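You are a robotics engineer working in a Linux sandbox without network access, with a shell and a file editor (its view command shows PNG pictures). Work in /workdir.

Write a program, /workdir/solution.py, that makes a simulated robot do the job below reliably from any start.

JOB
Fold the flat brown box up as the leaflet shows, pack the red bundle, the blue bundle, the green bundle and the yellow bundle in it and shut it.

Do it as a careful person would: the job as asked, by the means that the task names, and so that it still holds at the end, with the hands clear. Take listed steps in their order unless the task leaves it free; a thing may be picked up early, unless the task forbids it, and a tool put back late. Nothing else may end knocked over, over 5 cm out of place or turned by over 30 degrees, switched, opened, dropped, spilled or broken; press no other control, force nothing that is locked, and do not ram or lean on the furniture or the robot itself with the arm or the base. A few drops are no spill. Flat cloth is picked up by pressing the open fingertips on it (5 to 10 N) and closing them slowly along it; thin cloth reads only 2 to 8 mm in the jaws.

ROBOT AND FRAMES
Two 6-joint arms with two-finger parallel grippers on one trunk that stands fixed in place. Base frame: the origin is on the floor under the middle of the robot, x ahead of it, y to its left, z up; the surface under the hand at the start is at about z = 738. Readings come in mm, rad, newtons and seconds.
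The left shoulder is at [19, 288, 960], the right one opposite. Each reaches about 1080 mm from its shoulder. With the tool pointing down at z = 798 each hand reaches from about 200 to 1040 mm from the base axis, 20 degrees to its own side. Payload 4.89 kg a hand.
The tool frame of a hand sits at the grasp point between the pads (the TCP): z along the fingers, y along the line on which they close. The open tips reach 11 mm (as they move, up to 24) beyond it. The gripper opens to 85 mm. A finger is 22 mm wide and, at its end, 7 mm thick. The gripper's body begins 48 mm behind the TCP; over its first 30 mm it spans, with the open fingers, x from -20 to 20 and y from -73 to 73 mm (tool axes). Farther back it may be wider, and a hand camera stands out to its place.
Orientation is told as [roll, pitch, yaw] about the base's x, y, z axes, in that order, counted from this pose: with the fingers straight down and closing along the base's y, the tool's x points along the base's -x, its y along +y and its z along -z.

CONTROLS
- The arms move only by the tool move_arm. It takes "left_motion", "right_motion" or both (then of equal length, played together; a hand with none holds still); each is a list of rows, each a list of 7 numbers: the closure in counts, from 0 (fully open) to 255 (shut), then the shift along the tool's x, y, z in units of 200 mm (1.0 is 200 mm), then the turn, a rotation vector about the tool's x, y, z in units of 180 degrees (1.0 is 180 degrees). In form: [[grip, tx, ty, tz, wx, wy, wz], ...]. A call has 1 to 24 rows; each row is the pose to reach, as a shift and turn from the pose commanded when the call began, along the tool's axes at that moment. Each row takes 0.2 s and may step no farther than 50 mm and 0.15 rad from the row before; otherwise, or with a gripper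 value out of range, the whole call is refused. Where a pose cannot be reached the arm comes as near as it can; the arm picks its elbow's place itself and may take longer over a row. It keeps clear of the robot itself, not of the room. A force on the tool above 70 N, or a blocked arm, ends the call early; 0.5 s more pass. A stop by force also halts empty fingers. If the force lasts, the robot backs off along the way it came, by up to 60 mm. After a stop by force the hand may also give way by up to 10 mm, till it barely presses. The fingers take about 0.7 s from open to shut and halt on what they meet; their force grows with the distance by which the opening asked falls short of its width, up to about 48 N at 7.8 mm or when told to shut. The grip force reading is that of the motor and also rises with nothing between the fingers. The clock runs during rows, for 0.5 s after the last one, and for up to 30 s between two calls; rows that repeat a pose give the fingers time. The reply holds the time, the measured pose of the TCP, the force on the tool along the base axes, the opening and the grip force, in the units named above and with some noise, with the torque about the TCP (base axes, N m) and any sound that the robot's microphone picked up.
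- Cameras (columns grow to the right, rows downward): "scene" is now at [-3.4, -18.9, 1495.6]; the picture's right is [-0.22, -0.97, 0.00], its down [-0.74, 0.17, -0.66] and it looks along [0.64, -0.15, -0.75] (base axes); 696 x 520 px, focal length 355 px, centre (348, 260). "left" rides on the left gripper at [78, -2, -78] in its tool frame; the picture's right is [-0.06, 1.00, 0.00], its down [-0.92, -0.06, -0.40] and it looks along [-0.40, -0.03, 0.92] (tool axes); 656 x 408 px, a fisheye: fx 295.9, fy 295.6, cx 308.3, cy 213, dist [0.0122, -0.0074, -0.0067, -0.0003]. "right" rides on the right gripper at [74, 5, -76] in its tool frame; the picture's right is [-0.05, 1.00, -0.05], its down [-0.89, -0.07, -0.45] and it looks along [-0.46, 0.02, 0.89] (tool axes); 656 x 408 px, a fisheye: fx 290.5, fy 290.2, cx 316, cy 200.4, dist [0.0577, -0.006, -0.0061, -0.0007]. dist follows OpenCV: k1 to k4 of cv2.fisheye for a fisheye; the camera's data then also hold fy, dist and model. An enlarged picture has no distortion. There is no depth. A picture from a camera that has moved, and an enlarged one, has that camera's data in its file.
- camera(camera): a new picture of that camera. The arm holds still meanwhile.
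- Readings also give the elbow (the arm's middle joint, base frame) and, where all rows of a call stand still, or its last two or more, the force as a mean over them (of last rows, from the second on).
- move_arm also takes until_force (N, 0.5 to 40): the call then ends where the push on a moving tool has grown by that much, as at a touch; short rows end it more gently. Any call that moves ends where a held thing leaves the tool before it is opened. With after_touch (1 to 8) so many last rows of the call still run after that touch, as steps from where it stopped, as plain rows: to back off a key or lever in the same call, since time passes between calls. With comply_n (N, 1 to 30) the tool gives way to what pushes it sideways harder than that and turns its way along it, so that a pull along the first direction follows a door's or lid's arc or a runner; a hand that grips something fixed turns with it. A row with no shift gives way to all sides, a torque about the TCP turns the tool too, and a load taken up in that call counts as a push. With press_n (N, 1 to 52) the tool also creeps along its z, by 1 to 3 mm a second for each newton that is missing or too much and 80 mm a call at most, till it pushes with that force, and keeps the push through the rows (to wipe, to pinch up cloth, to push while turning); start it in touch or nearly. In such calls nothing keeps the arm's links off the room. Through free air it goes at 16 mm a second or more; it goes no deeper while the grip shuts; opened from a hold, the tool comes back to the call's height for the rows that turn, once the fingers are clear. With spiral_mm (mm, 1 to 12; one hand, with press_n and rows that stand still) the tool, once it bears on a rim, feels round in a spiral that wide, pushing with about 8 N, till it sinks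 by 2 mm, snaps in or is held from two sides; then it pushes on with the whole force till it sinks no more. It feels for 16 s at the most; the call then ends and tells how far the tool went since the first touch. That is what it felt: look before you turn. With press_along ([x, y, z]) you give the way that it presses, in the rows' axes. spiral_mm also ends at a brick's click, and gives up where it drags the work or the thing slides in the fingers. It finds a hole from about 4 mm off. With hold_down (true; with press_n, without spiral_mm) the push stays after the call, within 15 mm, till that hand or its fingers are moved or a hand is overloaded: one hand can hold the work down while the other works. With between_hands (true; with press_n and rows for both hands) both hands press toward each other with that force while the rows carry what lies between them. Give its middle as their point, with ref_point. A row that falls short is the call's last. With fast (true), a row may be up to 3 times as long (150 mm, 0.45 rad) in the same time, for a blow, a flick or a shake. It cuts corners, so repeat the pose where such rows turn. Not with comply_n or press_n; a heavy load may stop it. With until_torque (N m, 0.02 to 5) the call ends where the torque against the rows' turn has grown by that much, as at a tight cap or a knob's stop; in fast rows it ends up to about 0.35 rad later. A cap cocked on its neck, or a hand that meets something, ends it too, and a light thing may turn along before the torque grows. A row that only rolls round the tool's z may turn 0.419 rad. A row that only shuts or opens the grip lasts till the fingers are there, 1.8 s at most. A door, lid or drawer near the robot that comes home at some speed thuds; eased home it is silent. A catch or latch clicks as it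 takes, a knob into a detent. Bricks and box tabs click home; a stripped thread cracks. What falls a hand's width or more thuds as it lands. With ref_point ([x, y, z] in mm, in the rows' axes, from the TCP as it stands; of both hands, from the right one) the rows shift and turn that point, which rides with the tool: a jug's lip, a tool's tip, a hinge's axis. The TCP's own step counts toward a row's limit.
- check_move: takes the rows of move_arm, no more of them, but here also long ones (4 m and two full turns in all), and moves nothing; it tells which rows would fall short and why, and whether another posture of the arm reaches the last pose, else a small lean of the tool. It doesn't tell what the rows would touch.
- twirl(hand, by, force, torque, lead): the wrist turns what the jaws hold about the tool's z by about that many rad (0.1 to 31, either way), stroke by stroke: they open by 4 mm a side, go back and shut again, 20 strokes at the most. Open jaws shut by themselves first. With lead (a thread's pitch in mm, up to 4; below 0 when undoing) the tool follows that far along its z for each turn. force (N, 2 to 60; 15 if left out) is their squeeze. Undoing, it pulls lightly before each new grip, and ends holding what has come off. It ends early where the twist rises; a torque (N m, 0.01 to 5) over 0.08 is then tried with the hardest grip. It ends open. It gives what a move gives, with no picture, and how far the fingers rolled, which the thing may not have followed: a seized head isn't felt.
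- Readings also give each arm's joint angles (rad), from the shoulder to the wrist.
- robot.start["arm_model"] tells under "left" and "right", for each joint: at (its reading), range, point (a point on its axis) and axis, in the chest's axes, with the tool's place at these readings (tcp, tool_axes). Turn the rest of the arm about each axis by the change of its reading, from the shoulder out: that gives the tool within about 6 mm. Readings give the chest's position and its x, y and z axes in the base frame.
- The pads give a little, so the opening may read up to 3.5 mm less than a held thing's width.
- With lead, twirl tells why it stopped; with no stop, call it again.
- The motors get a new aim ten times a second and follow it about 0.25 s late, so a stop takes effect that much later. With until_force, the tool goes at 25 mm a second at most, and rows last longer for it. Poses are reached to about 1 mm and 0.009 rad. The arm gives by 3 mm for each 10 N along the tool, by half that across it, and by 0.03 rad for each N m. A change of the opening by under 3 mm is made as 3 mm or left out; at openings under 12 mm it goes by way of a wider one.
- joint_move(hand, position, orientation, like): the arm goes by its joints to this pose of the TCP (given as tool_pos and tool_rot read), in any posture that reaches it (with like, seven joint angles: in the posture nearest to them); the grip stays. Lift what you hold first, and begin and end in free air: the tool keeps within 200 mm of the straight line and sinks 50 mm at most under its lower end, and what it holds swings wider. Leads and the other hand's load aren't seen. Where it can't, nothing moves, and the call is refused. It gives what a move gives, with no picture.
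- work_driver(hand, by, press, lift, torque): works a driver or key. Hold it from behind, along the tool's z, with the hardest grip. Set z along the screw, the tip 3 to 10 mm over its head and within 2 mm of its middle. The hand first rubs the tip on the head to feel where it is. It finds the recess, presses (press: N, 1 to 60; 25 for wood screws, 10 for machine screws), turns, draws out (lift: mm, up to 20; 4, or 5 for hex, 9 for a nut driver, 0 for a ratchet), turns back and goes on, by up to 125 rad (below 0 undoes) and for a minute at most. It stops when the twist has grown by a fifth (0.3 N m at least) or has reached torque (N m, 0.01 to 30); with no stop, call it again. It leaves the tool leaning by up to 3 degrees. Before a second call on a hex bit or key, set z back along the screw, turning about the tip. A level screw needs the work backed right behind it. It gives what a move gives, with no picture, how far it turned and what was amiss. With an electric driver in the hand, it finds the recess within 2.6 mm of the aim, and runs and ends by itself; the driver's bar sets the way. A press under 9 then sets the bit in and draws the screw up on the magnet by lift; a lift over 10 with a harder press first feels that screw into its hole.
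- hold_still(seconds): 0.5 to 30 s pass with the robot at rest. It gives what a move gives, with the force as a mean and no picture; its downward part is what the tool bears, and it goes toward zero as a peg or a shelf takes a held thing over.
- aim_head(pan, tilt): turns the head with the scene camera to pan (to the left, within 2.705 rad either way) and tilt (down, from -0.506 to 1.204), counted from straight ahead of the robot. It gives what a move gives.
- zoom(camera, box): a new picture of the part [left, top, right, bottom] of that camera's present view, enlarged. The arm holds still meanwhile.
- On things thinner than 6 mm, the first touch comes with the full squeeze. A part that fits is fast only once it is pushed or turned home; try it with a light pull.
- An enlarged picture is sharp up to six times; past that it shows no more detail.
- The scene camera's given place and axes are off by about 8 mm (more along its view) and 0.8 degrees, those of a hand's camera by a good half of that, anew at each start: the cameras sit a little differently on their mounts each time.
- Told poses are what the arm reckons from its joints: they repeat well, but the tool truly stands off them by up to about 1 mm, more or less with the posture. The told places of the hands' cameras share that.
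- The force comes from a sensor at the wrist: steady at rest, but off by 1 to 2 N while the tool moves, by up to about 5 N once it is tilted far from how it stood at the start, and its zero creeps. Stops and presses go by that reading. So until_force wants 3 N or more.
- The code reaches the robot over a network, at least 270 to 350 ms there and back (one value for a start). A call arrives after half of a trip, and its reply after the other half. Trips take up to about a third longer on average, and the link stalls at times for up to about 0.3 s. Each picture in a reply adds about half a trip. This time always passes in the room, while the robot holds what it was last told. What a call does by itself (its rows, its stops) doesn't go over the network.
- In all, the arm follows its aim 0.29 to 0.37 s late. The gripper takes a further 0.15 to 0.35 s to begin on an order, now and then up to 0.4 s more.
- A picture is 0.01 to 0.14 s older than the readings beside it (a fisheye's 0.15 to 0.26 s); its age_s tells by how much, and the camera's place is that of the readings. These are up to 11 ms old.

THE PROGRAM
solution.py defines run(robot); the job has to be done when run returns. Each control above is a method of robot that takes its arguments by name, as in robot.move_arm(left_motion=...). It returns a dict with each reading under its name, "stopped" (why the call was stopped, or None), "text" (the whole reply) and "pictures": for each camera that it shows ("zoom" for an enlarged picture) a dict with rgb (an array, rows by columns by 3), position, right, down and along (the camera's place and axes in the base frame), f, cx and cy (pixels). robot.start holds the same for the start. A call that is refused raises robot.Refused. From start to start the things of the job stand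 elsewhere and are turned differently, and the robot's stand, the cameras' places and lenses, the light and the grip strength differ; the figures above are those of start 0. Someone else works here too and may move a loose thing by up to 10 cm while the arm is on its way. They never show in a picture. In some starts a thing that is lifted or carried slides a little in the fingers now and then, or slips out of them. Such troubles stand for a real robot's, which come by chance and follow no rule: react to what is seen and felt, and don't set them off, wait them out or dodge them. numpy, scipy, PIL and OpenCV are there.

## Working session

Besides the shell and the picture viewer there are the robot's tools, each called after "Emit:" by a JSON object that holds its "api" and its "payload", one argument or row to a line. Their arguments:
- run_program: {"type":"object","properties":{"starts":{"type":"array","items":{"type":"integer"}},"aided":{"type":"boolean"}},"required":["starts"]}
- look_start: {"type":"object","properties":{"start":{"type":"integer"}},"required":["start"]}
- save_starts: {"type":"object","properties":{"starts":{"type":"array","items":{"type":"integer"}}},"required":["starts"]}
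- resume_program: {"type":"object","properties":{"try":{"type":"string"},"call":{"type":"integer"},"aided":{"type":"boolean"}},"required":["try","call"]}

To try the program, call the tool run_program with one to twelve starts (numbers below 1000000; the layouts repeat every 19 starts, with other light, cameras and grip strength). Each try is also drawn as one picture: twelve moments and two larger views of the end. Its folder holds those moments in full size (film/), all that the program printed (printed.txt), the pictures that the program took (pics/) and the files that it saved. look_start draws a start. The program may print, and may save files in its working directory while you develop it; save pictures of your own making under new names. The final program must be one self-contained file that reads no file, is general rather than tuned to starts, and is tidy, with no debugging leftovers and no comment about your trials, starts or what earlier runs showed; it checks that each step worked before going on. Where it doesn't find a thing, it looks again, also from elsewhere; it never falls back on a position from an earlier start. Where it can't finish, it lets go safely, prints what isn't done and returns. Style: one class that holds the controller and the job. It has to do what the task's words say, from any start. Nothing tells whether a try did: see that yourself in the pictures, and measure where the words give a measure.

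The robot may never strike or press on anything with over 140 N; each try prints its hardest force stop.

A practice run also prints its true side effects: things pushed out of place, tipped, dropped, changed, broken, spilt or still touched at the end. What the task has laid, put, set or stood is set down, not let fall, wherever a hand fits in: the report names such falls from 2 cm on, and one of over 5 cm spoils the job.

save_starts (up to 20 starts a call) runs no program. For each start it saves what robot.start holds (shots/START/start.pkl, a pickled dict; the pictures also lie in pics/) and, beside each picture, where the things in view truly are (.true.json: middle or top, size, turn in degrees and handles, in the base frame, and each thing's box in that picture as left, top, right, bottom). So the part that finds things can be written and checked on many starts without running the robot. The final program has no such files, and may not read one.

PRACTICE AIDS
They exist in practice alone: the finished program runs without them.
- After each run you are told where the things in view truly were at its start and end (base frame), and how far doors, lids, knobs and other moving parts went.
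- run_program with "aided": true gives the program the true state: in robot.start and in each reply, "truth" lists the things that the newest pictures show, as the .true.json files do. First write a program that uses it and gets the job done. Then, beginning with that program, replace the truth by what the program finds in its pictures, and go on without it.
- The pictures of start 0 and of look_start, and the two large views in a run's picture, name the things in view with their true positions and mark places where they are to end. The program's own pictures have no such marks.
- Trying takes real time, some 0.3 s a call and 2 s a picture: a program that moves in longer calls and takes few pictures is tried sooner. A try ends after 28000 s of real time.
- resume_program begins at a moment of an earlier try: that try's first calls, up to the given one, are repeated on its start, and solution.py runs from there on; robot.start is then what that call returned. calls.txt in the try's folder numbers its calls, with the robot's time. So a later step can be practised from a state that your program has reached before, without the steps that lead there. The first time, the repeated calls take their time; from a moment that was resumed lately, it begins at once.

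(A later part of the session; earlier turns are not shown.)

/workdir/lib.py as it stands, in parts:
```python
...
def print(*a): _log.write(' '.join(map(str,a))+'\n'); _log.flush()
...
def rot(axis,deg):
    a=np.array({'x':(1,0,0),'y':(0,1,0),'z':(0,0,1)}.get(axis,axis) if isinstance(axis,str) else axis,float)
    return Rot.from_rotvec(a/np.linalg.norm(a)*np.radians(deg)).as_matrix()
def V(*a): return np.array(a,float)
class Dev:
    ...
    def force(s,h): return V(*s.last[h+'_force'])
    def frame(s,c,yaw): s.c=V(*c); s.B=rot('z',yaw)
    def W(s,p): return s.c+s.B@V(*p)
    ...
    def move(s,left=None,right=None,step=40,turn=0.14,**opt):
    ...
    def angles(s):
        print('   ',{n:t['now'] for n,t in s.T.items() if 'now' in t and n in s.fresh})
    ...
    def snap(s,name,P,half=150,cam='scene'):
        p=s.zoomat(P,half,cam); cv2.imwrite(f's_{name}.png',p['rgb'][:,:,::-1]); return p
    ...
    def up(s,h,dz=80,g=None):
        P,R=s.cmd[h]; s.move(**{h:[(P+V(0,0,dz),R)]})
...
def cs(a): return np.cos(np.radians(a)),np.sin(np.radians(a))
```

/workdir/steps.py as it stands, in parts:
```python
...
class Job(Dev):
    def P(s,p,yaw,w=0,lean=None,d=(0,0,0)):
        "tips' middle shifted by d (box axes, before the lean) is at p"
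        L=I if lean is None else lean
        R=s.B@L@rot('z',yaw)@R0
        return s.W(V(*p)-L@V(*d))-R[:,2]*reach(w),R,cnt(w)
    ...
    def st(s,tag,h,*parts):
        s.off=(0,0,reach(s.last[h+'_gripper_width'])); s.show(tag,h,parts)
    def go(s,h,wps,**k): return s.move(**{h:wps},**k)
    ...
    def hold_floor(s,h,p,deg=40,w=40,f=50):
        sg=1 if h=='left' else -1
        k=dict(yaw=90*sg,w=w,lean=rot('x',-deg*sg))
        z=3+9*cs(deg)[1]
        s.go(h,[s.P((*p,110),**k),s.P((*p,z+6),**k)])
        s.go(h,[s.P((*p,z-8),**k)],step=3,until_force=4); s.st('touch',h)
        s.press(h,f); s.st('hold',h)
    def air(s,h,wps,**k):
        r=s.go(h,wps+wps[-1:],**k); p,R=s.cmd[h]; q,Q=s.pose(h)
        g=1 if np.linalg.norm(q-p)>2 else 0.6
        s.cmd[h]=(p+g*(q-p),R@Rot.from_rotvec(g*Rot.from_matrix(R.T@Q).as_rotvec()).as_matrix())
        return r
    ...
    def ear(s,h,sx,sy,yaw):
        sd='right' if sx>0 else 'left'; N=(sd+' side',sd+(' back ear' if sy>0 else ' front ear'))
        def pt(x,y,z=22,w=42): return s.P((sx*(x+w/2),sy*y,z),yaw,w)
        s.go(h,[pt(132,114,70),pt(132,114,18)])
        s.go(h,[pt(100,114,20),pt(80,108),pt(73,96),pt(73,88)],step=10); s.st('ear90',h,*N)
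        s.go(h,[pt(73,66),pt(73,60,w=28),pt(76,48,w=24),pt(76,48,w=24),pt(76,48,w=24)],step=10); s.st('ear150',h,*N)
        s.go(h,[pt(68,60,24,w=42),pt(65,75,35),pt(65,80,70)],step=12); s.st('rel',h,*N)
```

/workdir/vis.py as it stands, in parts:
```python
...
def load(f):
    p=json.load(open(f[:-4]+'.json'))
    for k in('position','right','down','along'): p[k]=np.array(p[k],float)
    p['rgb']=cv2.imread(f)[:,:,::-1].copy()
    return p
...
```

```bash
cd /workdir && cat lib.py && cat steps.py && cat exp/e7.py exp/e7b.py && cat last.sh && ls runs | tail -5
```

```text
import numpy as np, json, pickle, time, cv2
from scipy.spatial.transform import Rotation as Rot
np.set_printoptions(precision=1,suppress=True,linewidth=200)
_log=open('log.txt','w')
def print(*a): _log.write(' '.join(map(str,a))+'\n'); _log.flush()
R0=np.diag([-1.,1,-1])
def rot(axis,deg):
    a=np.array({'x':(1,0,0),'y':(0,1,0),'z':(0,0,1)}.get(axis,axis) if isinstance(axis,str) else axis,float)
    return Rot.from_rotvec(a/np.linalg.norm(a)*np.radians(deg)).as_matrix()
def V(*a): return np.array(a,float)
class Dev:
    def __init__(s,robot):
        s.r=robot; s.last=robot.start; s.cmd={}; s.grip={}; s.T={}; s.n=0
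        s.note(robot.start)
        for h in('left','right'):
            s.cmd[h]=s.pose(h); w=s.last[h+'_gripper_width']; s.grip[h]=255 if w<4 else max(0,round(255*(1-w/85.3)))
    def note(s,r):
        s.last={**s.last,**r}
        s.fresh=set()
        for t in r.get('truth') or []:
            n=t['name'].replace('flat brown box ','');s.T[n]=t;s.fresh.add(n)
        return r
    def call(s,name,**k):
        s.n+=1
        return s.note(getattr(s.r,name)(**k))
    def pose(s,h):
        return V(*s.last[h+'_tool_pos']),Rot.from_euler('xyz',s.last[h+'_tool_rot']).as_matrix()@R0
    def force(s,h): return V(*s.last[h+'_force'])
    def frame(s,c,yaw): s.c=V(*c); s.B=rot('z',yaw)
    def W(s,p): return s.c+s.B@V(*p)
    def L(s,p): return s.B.T@(V(*p)-s.c)
    def tip(s,p,R,off=(0,0,24)):
        "pose with tool point off at box point p; R: box-frame rotation applied to the fingers-down pose"
        Rw=s.B@R@R0
        return s.W(p)-Rw@V(*off),Rw
    def at(s,h,off=(0,0,24)):
        p,R=s.pose(h); return s.L(p+R@V(*off))
    def interp(s,h,wps,step,turn):
        p0,Ra=s.cmd[h]; g=s.grip[h]; out=[]
        for w in wps:
            p1,Rb=w[:2]
            if len(w)>2: g=w[2]
            rv=Rot.from_matrix(Ra.T@Rb).as_rotvec()
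            n=max(1,int(np.ceil(max(np.linalg.norm(p1-p0)/step,np.linalg.norm(rv)/turn))))
            for k in range(1,n+1): out.append((p0+(p1-p0)*k/n,Ra@Rot.from_rotvec(rv*k/n).as_matrix(),g))
            p0,Ra=p1,Rb
        return out
    def move(s,left=None,right=None,step=40,turn=0.14,**opt):
        P={h:s.interp(h,w,step,turn) for h,w in(('left',left),('right',right)) if w}
        n=max(map(len,P.values()))
        for h in P: P[h]+=[P[h][-1]]*(n-len(P[h]))
        for i in range(0,n,24):
            a={}
            for h in P:
                p0,Ra=s.cmd[h]
                a[h+'_motion']=[[float(g),*map(float,Ra.T@(p-p0)/200),*map(float,Rot.from_matrix(Ra.T@R).as_rotvec()/np.pi)] for p,R,g in P[h][i:i+24]]
            r=s.call('move_arm',**a,**opt)
            for h in P:
                e=P[h][i:i+24][-1]; s.cmd[h]=e[:2]; s.grip[h]=e[2]
                if r['stopped'] or 'press_n' in opt: s.cmd[h]=s.pose(h)
                elif np.linalg.norm(s.pose(h)[0]-e[0])>6: print('   !! short',h,s.pose(h)[0]-e[0])
            s.extra(r)
            if r['stopped']: break
        return r
    def extra(s,r):
        x=[l for l in r['text'].split('\n') if not l.startswith(('time_s','left_','right_','chest','head','left joints allow','right joints allow','stopped in'))]
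        if x or (r['stopped'] and 'as much as was asked' not in r['stopped']): print('   >>',s.n,(r['stopped'] or '')[:90],'|',' / '.join(x)[:400])
    def sync(s,h): s.cmd[h]=s.pose(h)
    off=(0,0,24)
    def show(s,tag,h=None,parts=()):
        o=f'[{s.n}] {tag} t={s.last["time_s"]}'
        for k in ([h] if h else []): o+=f' {k[0]} {s.at(k,s.off)} F{s.B.T@s.force(k)} w{s.last[k+"_gripper_width"]}'
        for n in parts:
            if n in s.T: o+=f' | {n}={s.T[n].get("now")}'+('' if n in s.fresh else '?')
        if 'flat brown box' in s.fresh:
            b=s.T['flat brown box'];o+=f' box{s.L(b["centre"])} {b["yaw"]} t{b["tilt"]}'
        print(o)
    def angles(s):
        print('   ',{n:t['now'] for n,t in s.T.items() if 'now' in t and n in s.fresh})
    def zoomat(s,P,half,cam='scene'):
        if cam!='scene' or not hasattr(s,'sc'):
            p=s.call('camera',camera=cam)['pictures'][cam]
            if cam=='scene': s.sc=p
        else: p=s.sc
        d=V(*P)-p['position'];x,y,z=d@p['right'],d@p['down'],d@p['along'];H,Wd=p['rgb'].shape[:2]
        if cam=='scene': a,b=x/z,y/z
        else:
            r=np.hypot(x,y);t=np.arctan2(r,z);t*=1+p['dist'][0]*t*t;a,b=x/r*t,y/r*t
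        u,v=p['cx']+p['f']*a,p['cy']+p['f']*b;w=half*p['f']/np.linalg.norm(d);hh=w*H/Wd
        return s.call('zoom',camera=cam,box=[int(max(0,u-w)),int(max(0,v-hh)),int(min(Wd,u+w)),int(min(H,v+hh))])['pictures']['zoom']
    def snap(s,name,P,half=150,cam='scene'):
        p=s.zoomat(P,half,cam); cv2.imwrite(f's_{name}.png',p['rgb'][:,:,::-1]); return p
    def hold(s,h,p,R,f=20,g=255,off=(0,0,24)):
        s.move(**{h:[(*s.tip((p[0],p[1],110),R,off),g),s.tip((p[0],p[1],p[2]+8),R,off)]})
        s.move(**{h:[s.tip((p[0],p[1],p[2]-8),R,off)]},step=2,until_force=4)
        P,Rw=s.cmd[h]; s.move(**{h:[(P,Rw)]*3},press_n=f,hold_down=True,press_along=list(Rw.T@V(0,0,-1))); s.show('hold',h)
    def up(s,h,dz=80,g=None):
        P,R=s.cmd[h]; s.move(**{h:[(P+V(0,0,dz),R)]})
I=np.eye(3)
def cs(a): return np.cos(np.radians(a)),np.sin(np.radians(a))
def reach(w): return 24+np.sqrt(57.15**2-(w/2-6.2)**2)-56.81
def cnt(w): return float(np.clip(255*(1-w/85.3),0,255))
X,Y,Z=np.eye(3)
class Job(Dev):
    def P(s,p,yaw,w=0,lean=None,d=(0,0,0)):
        "tips' middle shifted by d (box axes, before the lean) is at p"
        L=I if lean is None else lean
        R=s.B@L@rot('z',yaw)@R0
        return s.W(V(*p)-L@V(*d))-R[:,2]*reach(w),R,cnt(w)
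    def tips(s,h,d=(0,0,0)):
        return s.at(h,(0,0,reach(s.last[h+'_gripper_width'])))+V(*d)
    def st(s,tag,h,*parts):
        s.off=(0,0,reach(s.last[h+'_gripper_width'])); s.show(tag,h,parts)
    def go(s,h,wps,**k): return s.move(**{h:wps},**k)
    def press(s,h,f):
        P,R=s.cmd[h]; s.go(h,[(P,R)]*3,press_n=f,hold_down=True,press_along=list(R.T@V(0,0,-1)))
    def hold_floor(s,h,p,deg=40,w=40,f=50):
        sg=1 if h=='left' else -1
        k=dict(yaw=90*sg,w=w,lean=rot('x',-deg*sg))
        z=3+9*cs(deg)[1]
        s.go(h,[s.P((*p,110),**k),s.P((*p,z+6),**k)])
        s.go(h,[s.P((*p,z-8),**k)],step=3,until_force=4); s.st('touch',h)
        s.press(h,f); s.st('hold',h)
    def air(s,h,wps,**k):
        r=s.go(h,wps+wps[-1:],**k); p,R=s.cmd[h]; q,Q=s.pose(h)
        g=1 if np.linalg.norm(q-p)>2 else 0.6
        s.cmd[h]=(p+g*(q-p),R@Rot.from_rotvec(g*Rot.from_matrix(R.T@Q).as_rotvec()).as_matrix())
        return r
    def pry(s,h,hinge,o,r,yaw,name,top=45,want=20):
        hinge=V(*hinge,0); k=dict(yaw=yaw,d=-6.5*o)
        s.air(h,[s.P(hinge+o*(r+6)+Z*70,**k),s.P(hinge+o*(r+6)+Z*6,**k)])
        f0=s.force(h); q=r-9
        s.go(h,[s.P(hinge+o*(r+4),**k),s.P(hinge+o*r-Z*0.3,**k)]+[s.P(hinge+o*q-Z*0.8,**k)]*3,step=4); s.st('edge',h,name)
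        f=(s.B.T@(s.force(h)-f0))@o
        q-=np.clip((want-f)/2.2,-3,4)
        s.go(h,[s.P(hinge+o*q-Z*0.8,**k)]*2+[s.P(hinge+o*(r*cs(a)[0]+q-r)+Z*((r-3)*cs(a)[1]-0.8),**k) for a in (top/4,top/2,top*3/4,top)],step=9); s.st('pried',h,name)
        s.go(h,[s.P(hinge+o*(r*cs(top)[0]-1)+Z*(r*cs(top)[1]+1),**k),s.P(hinge+o*(r+8)+Z*(r*cs(top)[1]-3),**k)],step=7); s.st('rel',h,name)
        assert s.T[name]['now']>8
        return f
    def side(s,h,sx,y,yaw):
        name='right side' if sx>0 else 'left side'; o=X*sx; hinge=V(96.5*sx,y,1.5)
        print('err',s.pry(h,hinge[:2],o,43.2,yaw,name))
        w=56;k=dict(yaw=yaw,w=w,d=o*w/2,lean=rot('y',4*sx))
        pt=lambda a,r,dz=0: s.P(hinge+o*(r*cs(a)[0]+1.5*cs(a)[1])+Z*(r*cs(a)[1]-1.5*cs(a)[0]+dz),**k)
        s.go(h,[pt(0,50,40)]*3+[pt(0,50,2)],step=20); s.st('down',h,name)
        s.go(h,[pt(15,42,-9),pt(30,42,-9),pt(45,42,-9),pt(60,42,-9),pt(75,42,-8),pt(90,36),pt(105,36),pt(120,36)]+[pt(138,36)]*4,step=7); s.st('over',h,name)
        s.go(h,[pt(115,36),pt(95,36),pt(75,40,-6),pt(65,43,-8),pt(65,43,35)],step=14); s.st('rel',h,name)
    def ear(s,h,sx,sy,yaw):
        sd='right' if sx>0 else 'left'; N=(sd+' side',sd+(' back ear' if sy>0 else ' front ear'))
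        def pt(x,y,z=22,w=42): return s.P((sx*(x+w/2),sy*y,z),yaw,w)
        s.go(h,[pt(132,114,70),pt(132,114,18)])
        s.go(h,[pt(100,114,20),pt(80,108),pt(73,96),pt(73,88)],step=10); s.st('ear90',h,*N)
        s.go(h,[pt(73,66),pt(73,60,w=28),pt(76,48,w=24),pt(76,48,w=24),pt(76,48,w=24)],step=10); s.st('ear150',h,*N)
        s.go(h,[pt(68,60,24,w=42),pt(65,75,35),pt(65,80,70)],step=12); s.st('rel',h,*N)
def run(robot):
    s=Job(robot); s.frame([480.7,110.7,738],8.75)
    s.call('aim_head',pan=0.2,tilt=0.95)
    s.move(left=[s.P((100,160,150),-90)],right=[s.P((0,-100,150),-90,40,rot('x',40))])
    s.hold_floor('right',(0,-5))
    s.side('left',1,35,-90)
    s.snap('a',s.W((0,0,50)),220)
    s.go('left',[s.P((80,100,80),-90),s.P((-100,100,80),-90)])
    s.side('left',-1,35,-90)
    s.ear('left',-1,1,-90)
    s.go('left',[s.P((-60,110,80),-90,42)])
    s.ear('left',1,1,-90)
    s.snap('b',s.W((0,0,50)),220)
    s.angles()
def run(robot):
    s=Job(robot); s.frame([480.7,110.7,738],8.75)
    s.press('right',50); s.st('hold','right')
    s.side('left',1,35,-90)
    s.snap('a',s.W((0,0,50)),220)
    s.go('left',[s.P((80,100,80),-90),s.P((-100,100,80),-90)])
    s.side('left',-1,35,-90)
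    s.ear('left',-1,1,-90)
    s.go('left',[s.P((-60,110,80),-90,42)])
    s.ear('left',1,1,-90)
    s.snap('b',s.W((0,0,50)),220)
    s.angles()
#!/bin/bash
cd /workdir; R=$(ls -d runs/* | tail -1); echo $R; cut -c1-${1:-220} $R/log.txt $R/printed.txt
013_start0
014_start0
015_start0
016_start0
017_start0
```

```bash
cd /workdir && ls runs/017_start0 runs/017_start0/film && cat runs/017_start0/calls.txt | cut -c1-150 | tail -40; cat vis.py mont.py
```

```text
runs/017_start0:
calls.txt
film
film.png
log.txt
pics
printed.txt
s_a.png
s_b.png
solution.py

runs/017_start0/film:
00_0s.png
01_5s.png
02_17s.png
03_24s.png
04_29s.png
05_32s.png
06_44s.png
07_52s.png
08_59s.png
09_66s.png
10_77s.png
11_77s.png
1 1.5 s aim_head
2 5.0 s move_arm
3 7.2 s move_arm
4 8.8 s move_arm
5 10.4 s move_arm
6 14.3 s move_arm
7 17.1 s move_arm
8 19.3 s move_arm
9 21.5 s move_arm
10 23.6 s move_arm
11 28.8 s move_arm
12 31.6 s move_arm
13 32.0 s camera
14 32.5 s zoom
15 35.1 s move_arm
16 37.2 s move_arm
17 40.1 s move_arm
18 42.2 s move_arm
19 44.4 s move_arm
20 46.6 s move_arm
21 51.8 s move_arm
22 54.5 s move_arm
23 56.5 s move_arm
24 59.5 s move_arm
25 62.0 s move_arm
26 64.4 s move_arm
27 65.8 s move_arm
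28 68.3 s move_arm
29 71.4 s move_arm
30 74.0 s move_arm
31 76.4 s move_arm
32 76.7 s zoom
import cv2,numpy as np,json
def load(f):
    p=json.load(open(f[:-4]+'.json'))
    for k in('position','right','down','along'): p[k]=np.array(p[k],float)
    p['rgb']=cv2.imread(f)[:,:,::-1].copy()
    return p
def proj(p,P):
    d=np.asarray(P,float)-p['position']; x=d@p['right'];y=d@p['down'];z=d@p['along']
    if p.get('model')=='fisheye':
        r=np.hypot(x,y)+1e-9; t=np.arctan2(r,z); k=p['dist']
        td=t*(1+k[0]*t**2+k[1]*t**4+k[2]*t**6+k[3]*t**8)
        a,b=x/r*td,y/r*td
    else:
        z=np.maximum(z,1e-3);a,b=x/z,y/z
    return np.stack([p['cx']+p['f']*a,p['cy']+p.get('fy',p['f'])*b],-1)
import cv2,numpy as np,sys
def mont(files,out,cols=3,scale=1.0):
    ims=[cv2.imread(f) for f in files]
    ims=[cv2.resize(i,None,fx=scale,fy=scale,interpolation=cv2.INTER_AREA) if scale!=1 else i for i in ims]
    h=max(i.shape[0] for i in ims);w=max(i.shape[1] for i in ims)
    rows=(len(ims)+cols-1)//cols
    M=np.zeros((rows*h,cols*w,3),np.uint8)
    for k,(i,f) in enumerate(zip(ims,files)):
        cv2.putText(i,f.split('/')[-1][:-4],(5,18),0,0.6,(0,0,255),2)
        M[k//cols*h:k//cols*h+i.shape[0],k%cols*w:k%cols*w+i.shape[1]]=i
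    cv2.imwrite(out,M); print(M.shape)
if __name__=='__main__':
    mont(sys.argv[4:],sys.argv[1],int(sys.argv[2]),float(sys.argv[3]))
```

View /workdir/runs/017_start0/s_b.png

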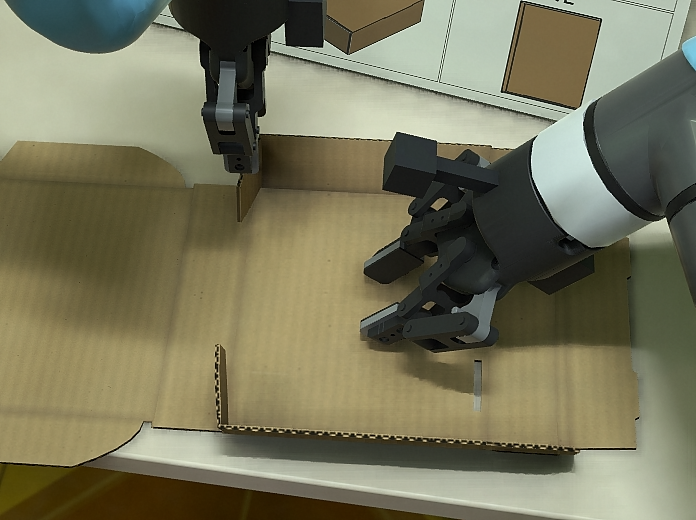

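View /workdir/start0/pics/000_scene.png

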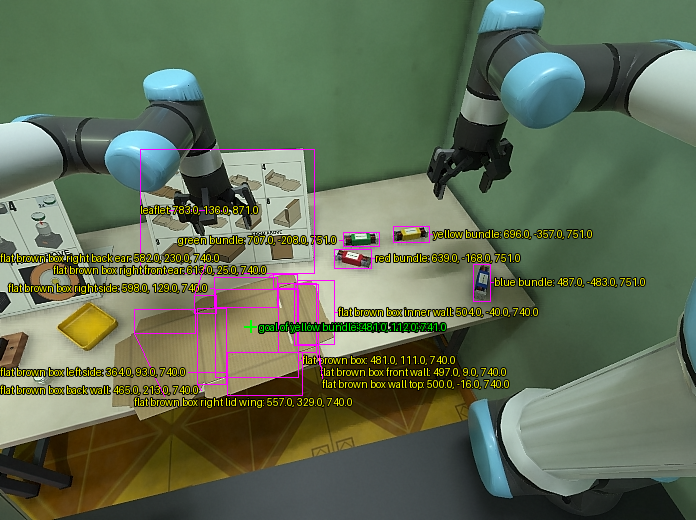

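```bash
cd /workdir && ./last.sh; python3 -c "
import json
t=json.load(open('shots/0/pics/000_scene.true.json')) if True else 0
for x in (t if isinstance(t,list) else t.get('things',t)): print(x)
" | cut -c1-330; ls shots/0 shots/0/pics tmp
```

```text
runs/017_start0
[1] hold t=10.4 r [ 0.5 -4.9  9.6] F[-5.5 -1.2 39.8] w41.0 box[0.3 0.3 2. ] 9.0 t0
   !! short left [6.1 1.  1.7]
[3] edge t=17.1 l [143.9  35.    0.9] F[18.9 -2.9  0.2] w0.0 | right side=1.2 box[0.3 0.3 2. ] 9.0 t0
   !! short left [5.3 0.9 3.9]
[4] pried t=19.3 l [129.8  35.   31.5] F[13.5  0.7  6.7] w0.0 | right side=48.2 box[0.3 0.3 2. ] 9.0 t0
[5] rel t=21.5 l [154.2  35.2  27.4] F[-0.5 -0.5 -0.8] w0.0 | right side=20.4 box[0.3 0.3 2. ] 9.0 t0
err 18.634395531983706
[6] down t=23.6 l [118.6  35.1   3.5] F[0.2 0.5 0.7] w56.2 | right side=20.4 box[0.3 0.3 2. ] 9.0 t0
[7] over t=28.8 l [44.1 35.3 29.4] F[3.9 0.8 2.1] w56.5 | right side=133.4 box[0.3 0.3 2. ] 9.0 t0
[8] rel t=31.6 l [88.4 34.9 76.4] F[-0.2  0.2 -0.4] w56.2 | right side=70.2 box[0.3 0.3 2. ] 9.0 t0
[13] edge t=40.1 l [-141.5   35.7   -0.6] F[-14.6  -0.4   4.8] w0.0 | left side=-0.0 box[ 2.3 -0.1  2. ] 8.0 t0
[14] pried t=42.2 l [-127.5   36.4   28.7] F[-16.6   2.2   8.4] w0.0 | left side=43.9 box[ 4.3 -0.4  2. ] 8.0 t0
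[15] rel t=44.4 l [-153.9   35.6   26.8] F[1. 0. 0.] w0.0 | left side=18.1 box[ 4.3 -0.4  2. ] 8.0 t0
err 14.597501877591556
[16] down t=46.6 l [-117.9   36.1    3.4] F[ 0.  -0.6  0.1] w56.5 | left side=18.1 box[ 4.3 -0.4  2. ] 8.0 t0
[17] over t=51.8 l [-43.6  35.1  30.6] F[-2.  -0.1  4.1] w56.9 | left side=127.0 box[ 4.3 -0.4  2. ] 8.0 t0
[18] rel t=54.5 l [-88.3  35.5  76.7] F[ 0.3  0.7 -0.4] w56.5 | left side=66.6 box[ 4.3 -0.4  2. ] 8.0 t0
[20] ear90 t=59.5 l [-93.2  89.2  21.7] F[-0.2  0.9  1. ] w42.1 | left side=77.0 | left back ear=95.7 box[ 4.3 -0.4  2. ] 8.0 t0
[21] ear150 t=62.0 l [-87.4  48.4  22.2] F[-0.5  0.3 -0.6] w24.5 | left side=81.0 | left back ear=156.1 box[ 4.3 -0.4  2. ] 8.0 t0
[22] rel t=64.4 l [-85.5  80.9  69.7] F[ 0.2 -0.4 -0.8] w42.5 | left side=66.0 | left back ear=82.7 box[ 4.3 -0.4  2. ] 8.0 t0
[25] ear90 t=71.4 l [94.2 88.8 22.1] F[0.9 0.8 0.2] w42.5 | right side=79.4 | right back ear=91.1 box[ 4.3 -0.4  2. ] 8.0 t0
[26] ear150 t=74.0 l [89.3 48.9 22.7] F[2.2 1.2 1.6] w24.8 | right side=93.3 | right back ear=151.8 box[ 4.3 -0.4  2. ] 8.0 t0
[27] rel t=76.4 l [86.5 80.8 70.3] F[ 0.3  0.1 -0.6] w41.8 | right side=70.3 | right back ear=80.2 box[ 4.3 -0.4  2. ] 8.0 t0
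    {'front wall': 0.1, 'wall top': -0.0, 'left side': 66.0, 'right side': 70.3, 'back wall': 0.0, 'inner wall': -0.0, 'left front ear': 0.1, 'right front ear': 0.0, 'left back ear': 82.6, 'right back ear': 80.1}
{'name': 'flat brown box', 'centre': [481.0, 111.0, 740.0], 'size': [193.0, 163.0, 3.0], 'yaw': 9.0, 'tilt': 0, 'foot_top_z': [738.0, 741.0], 'box': [215, 289, 298, 377]}
{'name': 'red bundle', 'centre': [639.0, -168.0, 751.0], 'size': [27.0, 101.0, 26.0], 'yaw': -31.0, 'tilt': 0, 'foot_top_z': [738.0, 764.0], 'box': [334, 249, 371, 268]}
{'name': 'flat brown box inside', 'top': [481.0, 112.0, 741.0], 'size': [166.0, 126.0], 'yaw': 9.0}
{'name': 'blue bundle', 'centre': [487.0, -483.0, 751.0], 'size': [27.0, 101.0, 26.0], 'yaw': 57.0, 'tilt': 0, 'foot_top_z': [738.0, 764.0], 'box': [473, 264, 490, 301]}
{'name': 'green bundle', 'centre': [707.0, -208.0, 751.0], 'size': [27.0, 101.0, 26.0], 'yaw': 173.0, 'tilt': 0, 'foot_top_z': [738.0, 764.0], 'box': [343, 232, 379, 246]}
{'name': 'yellow bundle', 'centre': [696.0, -357.0, 751.0], 'size': [27.0, 101.0, 26.0], 'yaw': 179.0, 'tilt': 0, 'foot_top_z': [738.0, 764.0], 'box': [393, 226, 429, 242]}
{'name': 'flat brown box right side', 'centre': [598.0, 129.0, 740.0], 'moves': 'turns', 'axis': [0.15, -0.99, 0.0], 'pivot': [576.0, 125.0, 740.0], 'now': 0.0, 'shut_open': [90.0, 0.0], 'box': [214, 277, 277, 307]}
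{'name': 'leaflet', 'centre': [783.0, 136.0, 871.0], 'size': [420.0, 193.0, 265.0], 'yaw': -97.0, 'tilt': 0, 'foot_top_z': [738.0, 1004.0], 'box': [140, 149, 314, 273]}
{'name': 'flat brown box right front ear', 'centre': [613.0, 25.0, 740.0], 'handles': [[612.0, 3.0, 740.0]], 'moves': 'turns', 'axis': [-0.99, -0.15, 0.0], 'pivot': [610.0, 51.0, 740.0], 'now': -0.0, 'shut_open': [90.0, 0.0], 'box': [273, 274, 297, 288]}
{'name': 'flat brown box right back ear', 'centre': [582.0, 230.0, 740.0], 'handles': [[575.0, 247.0, 740.0]], 'moves': 'turns', 'axis': [0.99, 0.15, 0.0], 'pivot': [586.0, 206.0, 740.0], 'now': 0.0, 'shut_open': [90.0, 0.0], 'box': [194, 295, 216, 313]}
{'name': 'flat brown box front wall', 'centre': [497.0, 9.0, 740.0], 'moves': 'turns', 'axis': [-0.99, -0.15, 0.0], 'pivot': [493.0, 30.0, 740.0], 'now': -0.0, 'shut_open': [90.0, 0.0], 'box': [278, 283, 316, 352]}
{'name': 'flat brown box back wall', 'centre': [465.0, 213.0, 740.0], 'moves': 'turns', 'axis': [0.99, 0.15, 0.0], 'pivot': [468.0, 191.0, 740.0], 'now': -0.0, 'shut_open': [90.0, 0.0], 'box': [197, 308, 226, 384]}
{'name': 'flat brown box wall top', 'centre': [500.0, -16.0, 740.0], 'moves': 'turns', 'axis': [-0.99, -0.15, 0.0], 'pivot': [500.0, -12.0, 740.0], 'now': -0.0, 'shut_open': [90.0, 0.0], 'box': [294, 284, 318, 345]}
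{'name': 'flat brown box inner wall', 'centre': [504.0, -40.0, 740.0], 'handles': [[506.0, -53.0, 740.0]], 'moves': 'turns', 'axis': [-0.99, -0.15, 0.0], 'pivot': [501.0, -19.0, 740.0], 'now': 0.0, 'shut_open': [90.0, 0.0], 'box': [297, 280, 334, 344]}
{'name': 'flat brown box right lid wing', 'centre': [557.0, 329.0, 740.0], 'handles': [[566.0, 340.0, 740.0]], 'moves': 'turns', 'axis': [0.15, -0.99, 0.0], 'pivot': [541.0, 324.0, 740.0], 'now': 0.0, 'shut_open': [90.0, 0.0], 'box': [134, 309, 195, 333]}
{'name': 'flat brown box left side', 'centre': [364.0, 93.0, 740.0], 'moves': 'turns', 'axis': [-0.15, 0.99, 0.0], 'pivot': [385.0, 96.0, 740.0], 'now': 0.0, 'shut_open': [90.0, 0.0], 'box': [227, 352, 302, 395]}
shots/0:
pics
start.pkl

shots/0/pics:
000_left.json
000_left.png
000_left.true.json
000_right.json
000_right.png
000_right.true.json
000_scene.json
000_scene.png
000_scene.true.json

tmp:
a.png
b.png
m0.png
m1.png
m2.png
rect.png
```

```bash
cd /workdir && cat > exp/e8.py <<'E'
def run(robot):
    s=Job(robot); s.frame([485,111,738],8.2)
    s.up('right',70)
    s.move(left=[s.P((40,130,130),-90,40),s.P((20,130,130),0,40),s.P((0,100,130),90,40,rot('x',-40))],right=[s.P((0,-150,120),-90,42)])
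    s.hold_floor('left',(0,5))
    s.go('right',[s.P((-100,-114,80),-90,42)])
    s.ear('right',-1,-1,-90)
    s.go('right',[s.P((60,-110,80),-90,42)])
    s.ear('right',1,-1,-90)
    s.snap('a',s.W((0,0,50)),220)
    s.angles()
    s.go('right',[s.P((0,-190,80),0,0)])
    print(s.last['left_joint angles'],s.last['right_joint angles'])
    s.snap('b',s.W((0,0,50)),220)
E
cat lib.py steps.py exp/e8.py > solution.py
```

```text
(no output)
```

Emit:
{"api": "resume_program", "payload": {
  "try": "017_start0",
  "call": 32,
  "aided": true
}}

```text
start 0: the program ran to its end; ended at 125 s after 20 calls; force stops 0; side effects: flat box is still touched; picture: runs/018_start0/film.png
truly, at the start (base frame, mm): flat brown box middle [481.0, 111.0, 740.0], turned 9.0 degrees; red bundle middle [639.0, -168.0, 751.0], turned -31.0 degrees; flat brown box inside top [481.0, 112.0, 741.0], turned 9.0 degrees; blue bundle middle [487.0, -483.0, 751.0], turned 57.0 degrees; green bundle middle [707.0, -208.0, 751.0], turned 173.0 degrees; yellow bundle middle [696.0, -357.0, 751.0], turned 179.0 degrees; flat brown box right side middle [598.0, 129.0, 740.0], turned to 0.0 degrees (shut 90.0, open 0.0); leaflet middle [783.0, 136.0, 871.0], turned -97.0 degrees; flat brown box right front ear middle [613.0, 25.0, 740.0], turned to -0.0 degrees (shut 90.0, open 0.0); flat brown box right back ear middle [582.0, 230.0, 740.0], turned to 0.0 degrees (shut 90.0, open 0.0); flat brown box front wall middle [497.0, 9.0, 740.0], turned to -0.0 degrees (shut 90.0, open 0.0); flat brown box back wall middle [465.0, 213.0, 740.0], turned to -0.0 degrees (shut 90.0, open 0.0); flat brown box wall top middle [500.0, -16.0, 740.0], turned to -0.0 degrees (shut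 90.0, open 0.0); flat brown box inner wall middle [504.0, -40.0, 740.0], turned to 0.0 degrees (shut 90.0, open 0.0); flat brown box right lid wing middle [557.0, 329.0, 740.0], turned to 0.0 degrees (shut 90.0, open 0.0); flat brown box left side middle [364.0, 93.0, 740.0], turned to 0.0 degrees (shut 90.0, open 0.0)
truly, at the end (base frame, mm): flat brown box middle [484.0, 111.0, 740.0], turned 8.0 degrees; red bundle middle [639.0, -168.0, 751.0], turned -31.0 degrees; flat brown box inside top [484.0, 112.0, 741.0], turned 8.0 degrees; blue bundle middle [487.0, -483.0, 751.0], turned 57.0 degrees; green bundle middle [707.0, -208.0, 751.0], turned 173.0 degrees; yellow bundle middle [696.0, -357.0, 751.0], turned 179.0 degrees; flat brown box back wall middle [470.0, 213.0, 740.0], turned to 0.0 degrees (shut 90.0, open 0.0); flat brown box inner wall middle [505.0, -40.0, 740.0], turned to -0.0 degrees (shut 90.0, open 0.0); flat brown box right back ear middle [553.0, 203.0, 768.0], turned to 80.1 degrees (shut 90.0, open 0.0); flat brown box wall top middle [502.0, -16.0, 740.0], turned to 0.0 degrees (shut 90.0, open 0.0); flat brown box right side middle [587.0, 125.0, 760.0], turned to 70.4 degrees (shut 90.0, open 0.0); flat brown box left back ear middle [391.0, 180.0, 769.0], turned to 82.5 degrees (shut 90.0, open 0.0); flat brown box left side middle [380.0, 96.0, 760.0], turned to 66.8 degrees (shut 90.0, open 0.0); flat brown box front wall middle [498.0, 8.0, 740.0], turned to -0.0 degrees (shut 90.0, open 0.0); flat brown box left front ear middle [416.0, 19.0, 770.0], turned to 82.5 degrees (shut 90.0, open 0.0); flat brown box right front ear middle [575.0, 36.0, 769.0], turned to 71.7 degrees (shut 90.0, open 0.0)
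truly, parts that move: flat brown box right side turns from 90 (shut) to 0 (open) degrees: 0 at the start, 0 to 133.4 on the way, 70.4 at the end; flat brown box right front ear turns from 90 (shut) to 0 (open) degrees: -0 at the start, -0 to 155.3 on the way, 71.7 at the end; flat brown box right back ear turns from 90 (shut) to 0 (open) degrees: 0 at the start, 0 to 151.8 on the way, 80.1 at the end; flat brown box front wall turns from 90 (shut) to 0 (open) degrees: -0 at the start, -0 to 0.1 on the way, -0 at the end; flat brown box back wall turns from 90 (shut) to 0 (open) degrees: -0 at the start, -0 to -0 on the way, 0 at the end; flat brown box wall top turns from 90 (shut) to 0 (open) degrees: -0 at the start, -0 to -0 on the way, 0 at the end; flat brown box inner wall turns from 90 (shut) to 0 (open) degrees: 0 at the start, 0 to 0 on the way, -0 at the end; flat brown box right lid wing turns from 90 (shut) to 0 (open) degrees: 0 at the start, 0 to 0 on the way, 0 at the end
```

```bash
cd /workdir && ./last.sh
```

```text
runs/018_start0
   !! short right [ -3.3   1.6 -21.7]
   !! short right [ -2.4   3.5 -18.2]
   !! short right [ -2.5   3.6 -18.1]
[5] touch t=91.3 l [-0.2  4.4 10.3] F[-0.4 -0.5  2.1] w40.0 box[-1.   0.1  2. ] 8.0 t0
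[6] hold t=92.8 l [0.4 4.2 9.5] F[-3.2 -4.8 45.9] w41.8 box[-1.   0.1  2. ] 8.0 t0
   !! short right [ -1.9   1.9 -18. ]
   !! short right [ -2.2  -0.5 -17.6]
   !! short right [ -2.1   0.1 -18.5]
[9] ear90 t=99.9 r [-96.2 -88.1   3.5] F[ 1.1 -2.   2.7] w42.1 | left side=91.3 | left front ear=98.5 box[-1.   0.1  2. ] 8.0 t0
   !! short right [ -2.5   0.4 -18.9]
[10] ear150 t=102.5 r [-90.4 -47.9   3.1] F[ 0.9 -3.5  4.4] w24.5 | left side=84.6 | left front ear=156.2 box[-1.   0.1  2. ] 8.0 t0
   !! short right [ -2.2   1.7 -18.8]
[11] rel t=105.7 r [-88.  -78.5  51.3] F[1.3 0.3 2.5] w42.5 | left side=68.3 | left front ear=103.9 box[-1.   0.1  2. ] 8.0 t0
   !! short right [ -2.4   2.1 -19.6]
   !! short right [ -2.    1.8 -17.9]
   !! short right [ -1.9   0.4 -19.1]
[14] ear90 t=113.8 r [ 92.  -87.9   2.9] F[-1.1 -2.5  4.8] w42.1 | right side=91.5 | right front ear=99.2 box[-1.   0.1  2. ] 8.0 t0
   !! short right [ -2.1   1.  -18.9]
[15] ear150 t=117.0 r [ 85.8 -47.4   3. ] F[ 0.  -2.7  6.8] w22.7 | right side=88.6 | right front ear=155.3 box[-1.   0.1  2. ] 8.0 t0
   !! short right [ -2.9   2.7 -20.3]
[16] rel t=119.4 r [ 83.3 -77.5  49.7] F[ 0.2 -0.1 -0.1] w41.8 | right side=71.4 | right front ear=90.6 box[-1.   0.1  2. ] 8.0 t0
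    {'right back ear': 80.1, 'front wall': -0.0, 'left side': 66.8, 'right side': 71.5, 'wall top': 0.0, 'back wall': 0.0, 'left back ear': 82.5, 'left front ear': 82.5, 'inner wall': -0.0, 'right front ear': 90.7}
   !! short right [ -2.2   2.3 -17.2]
[-0.009, 0.564, 0.0, 2.386, 3.058, 0.853, 1.744] [0.424, 0.435, 0.0, 1.927, 2.353, 1.592, 0.272]
```

```bash
cd /workdir && cat >> steps.py <<'E'
    def unhold(s,h,dz=70):
        P,R=s.cmd[h]; s.air(h,[(P+Z*(dz+18),R)])
E
cat > exp/e8.py <<'E'
def run(robot):
    s=Job(robot); s.frame([484.3,111,738],8.2)
    s.unhold('right')
    s.move(left=[s.P((40,130,130),-90,40),s.P((20,130,130),0,40),s.P((0,100,130),90,40,rot('x',-40))],right=[s.P((0,-150,120),-90,42)])
    s.hold_floor('left',(0,15))
    s.air('right',[s.P((-100,-114,80),-90,42)])
    s.ear('right',-1,-1,-90)
    s.go('right',[s.P((60,-110,80),-90,42)])
    s.ear('right',1,-1,-90)
    s.angles()
    s.air('right',[s.P((0,-190,80),0,0)])
    print('CALLS',s.n)
    h='right';N=('front wall','wall top','inner wall')
    hinge=V(0,-124.6,0);o=-Y;r=47.9;k=dict(yaw=0,d=-6.5*o);top=45
    s.air(h,[s.P(hinge+o*(r+6)+Z*70,**k),s.P(hinge+o*(r+6)+Z*6,**k)])
    f0=s.force(h); q=r-7
    s.go(h,[s.P(hinge+o*(r+4),**k),s.P(hinge+o*r-Z*0.3,**k)]+[s.P(hinge+o*q-Z*0.8,**k)]*3,step=4); s.st('edge',h,*N)
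    for a in (11,22,33,45):
        s.go(h,[s.P(hinge+o*(r*cs(a)[0]+q-r)+Z*((r-3)*cs(a)[1]-0.8),**k)],step=9); s.st('pried',h,*N)
    s.snap('a',s.W((0,-80,50)),150)
    s.go(h,[s.P(hinge+o*(r*cs(top)[0]-1)+Z*(r*cs(top)[1]+1),**k),s.P(hinge+o*(r+8)+Z*(r*cs(top)[1]-3),**k)],step=7); s.st('rel',h,*N)
    s.snap('b',s.W((0,-80,50)),150)
E
cat lib.py steps.py exp/e8.py > solution.py
```

```text
(no output)
```

Emit:
{"api": "resume_program", "payload": {
  "try": "017_start0",
  "call": 32,
  "aided": true
}}

```text
start 0: the program ran to its end; ended at 134 s after 27 calls; force stops 0; side effects: flat box is still touched; picture: runs/019_start0/film.png
truly, at the start (base frame, mm): flat brown box middle [481.0, 111.0, 740.0], turned 9.0 degrees; red bundle middle [639.0, -168.0, 751.0], turned -31.0 degrees; flat brown box inside top [481.0, 112.0, 741.0], turned 9.0 degrees; blue bundle middle [487.0, -483.0, 751.0], turned 57.0 degrees; green bundle middle [707.0, -208.0, 751.0], turned 173.0 degrees; yellow bundle middle [696.0, -357.0, 751.0], turned 179.0 degrees; flat brown box right side middle [598.0, 129.0, 740.0], turned to 0.0 degrees (shut 90.0, open 0.0); leaflet middle [783.0, 136.0, 871.0], turned -97.0 degrees; flat brown box right front ear middle [613.0, 25.0, 740.0], turned to -0.0 degrees (shut 90.0, open 0.0); flat brown box right back ear middle [582.0, 230.0, 740.0], turned to 0.0 degrees (shut 90.0, open 0.0); flat brown box front wall middle [497.0, 9.0, 740.0], turned to -0.0 degrees (shut 90.0, open 0.0); flat brown box back wall middle [465.0, 213.0, 740.0], turned to -0.0 degrees (shut 90.0, open 0.0); flat brown box wall top middle [500.0, -16.0, 740.0], turned to -0.0 degrees (shut 90.0, open 0.0); flat brown box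 inner wall middle [504.0, -40.0, 740.0], turned to 0.0 degrees (shut 90.0, open 0.0); flat brown box right lid wing middle [557.0, 329.0, 740.0], turned to 0.0 degrees (shut 90.0, open 0.0); flat brown box left side middle [364.0, 93.0, 740.0], turned to 0.0 degrees (shut 90.0, open 0.0)
truly, at the end (base frame, mm): flat brown box middle [484.0, 111.0, 740.0], turned 8.0 degrees; red bundle middle [639.0, -168.0, 751.0], turned -31.0 degrees; flat brown box inside top [483.0, 113.0, 741.0], turned 8.0 degrees; blue bundle middle [487.0, -483.0, 751.0], turned 57.0 degrees; green bundle middle [707.0, -208.0, 751.0], turned 173.0 degrees; yellow bundle middle [696.0, -357.0, 751.0], turned 179.0 degrees; flat brown box inner wall middle [504.0, -39.0, 747.0], turned to 7.8 degrees (shut 90.0, open 0.0); flat brown box back wall middle [470.0, 214.0, 740.0], turned to 0.0 degrees (shut 90.0, open 0.0); flat brown box wall top middle [501.0, -16.0, 741.0], turned to 8.5 degrees (shut 90.0, open 0.0); flat brown box right back ear middle [553.0, 204.0, 768.0], turned to 80.1 degrees (shut 90.0, open 0.0); flat brown box left back ear middle [391.0, 181.0, 769.0], turned to 82.6 degrees (shut 90.0, open 0.0); flat brown box front wall middle [498.0, 9.0, 740.0], turned to 0.5 degrees (shut 90.0, open 0.0); flat brown box right side middle [586.0, 125.0, 760.0], turned to 70.1 degrees (shut 90.0, open 0.0); flat brown box left side middle [380.0, 97.0, 760.0], turned to 66.8 degrees (shut 90.0, open 0.0); flat brown box right front ear middle [572.0, 41.0, 769.0], turned to 82.7 degrees (shut 90.0, open 0.0); flat brown box left front ear middle [415.0, 19.0, 770.0], turned to 81.0 degrees (shut 90.0, open 0.0)
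truly, parts that move: flat brown box right side turns from 90 (shut) to 0 (open) degrees: 0 at the start, 0 to 83.7 on the way, 70.1 at the end; flat brown box right front ear turns from 90 (shut) to 0 (open) degrees: -0 at the start, -0 to 156 on the way, 82.7 at the end; flat brown box right back ear turns from 90 (shut) to 0 (open) degrees: 0 at the start, 0 to 80.1 on the way, 80.1 at the end; flat brown box front wall turns from 90 (shut) to 0 (open) degrees: -0 at the start, -0 to 0.9 on the way, 0.5 at the end; flat brown box back wall turns from 90 (shut) to 0 (open) degrees: -0 at the start, -0 to -0 on the way, 0 at the end; flat brown box wall top turns from 90 (shut) to 0 (open) degrees: -0 at the start, -0 to 25.3 on the way, 8.5 at the end; flat brown box inner wall turns from 90 (shut) to 0 (open) degrees: 0 at the start, 0 to 24.3 on the way, 7.8 at the end; flat brown box right lid wing turns from 90 (shut) to 0 (open) degrees: 0 at the start, 0 to 0 on the way, 0 at the end
```

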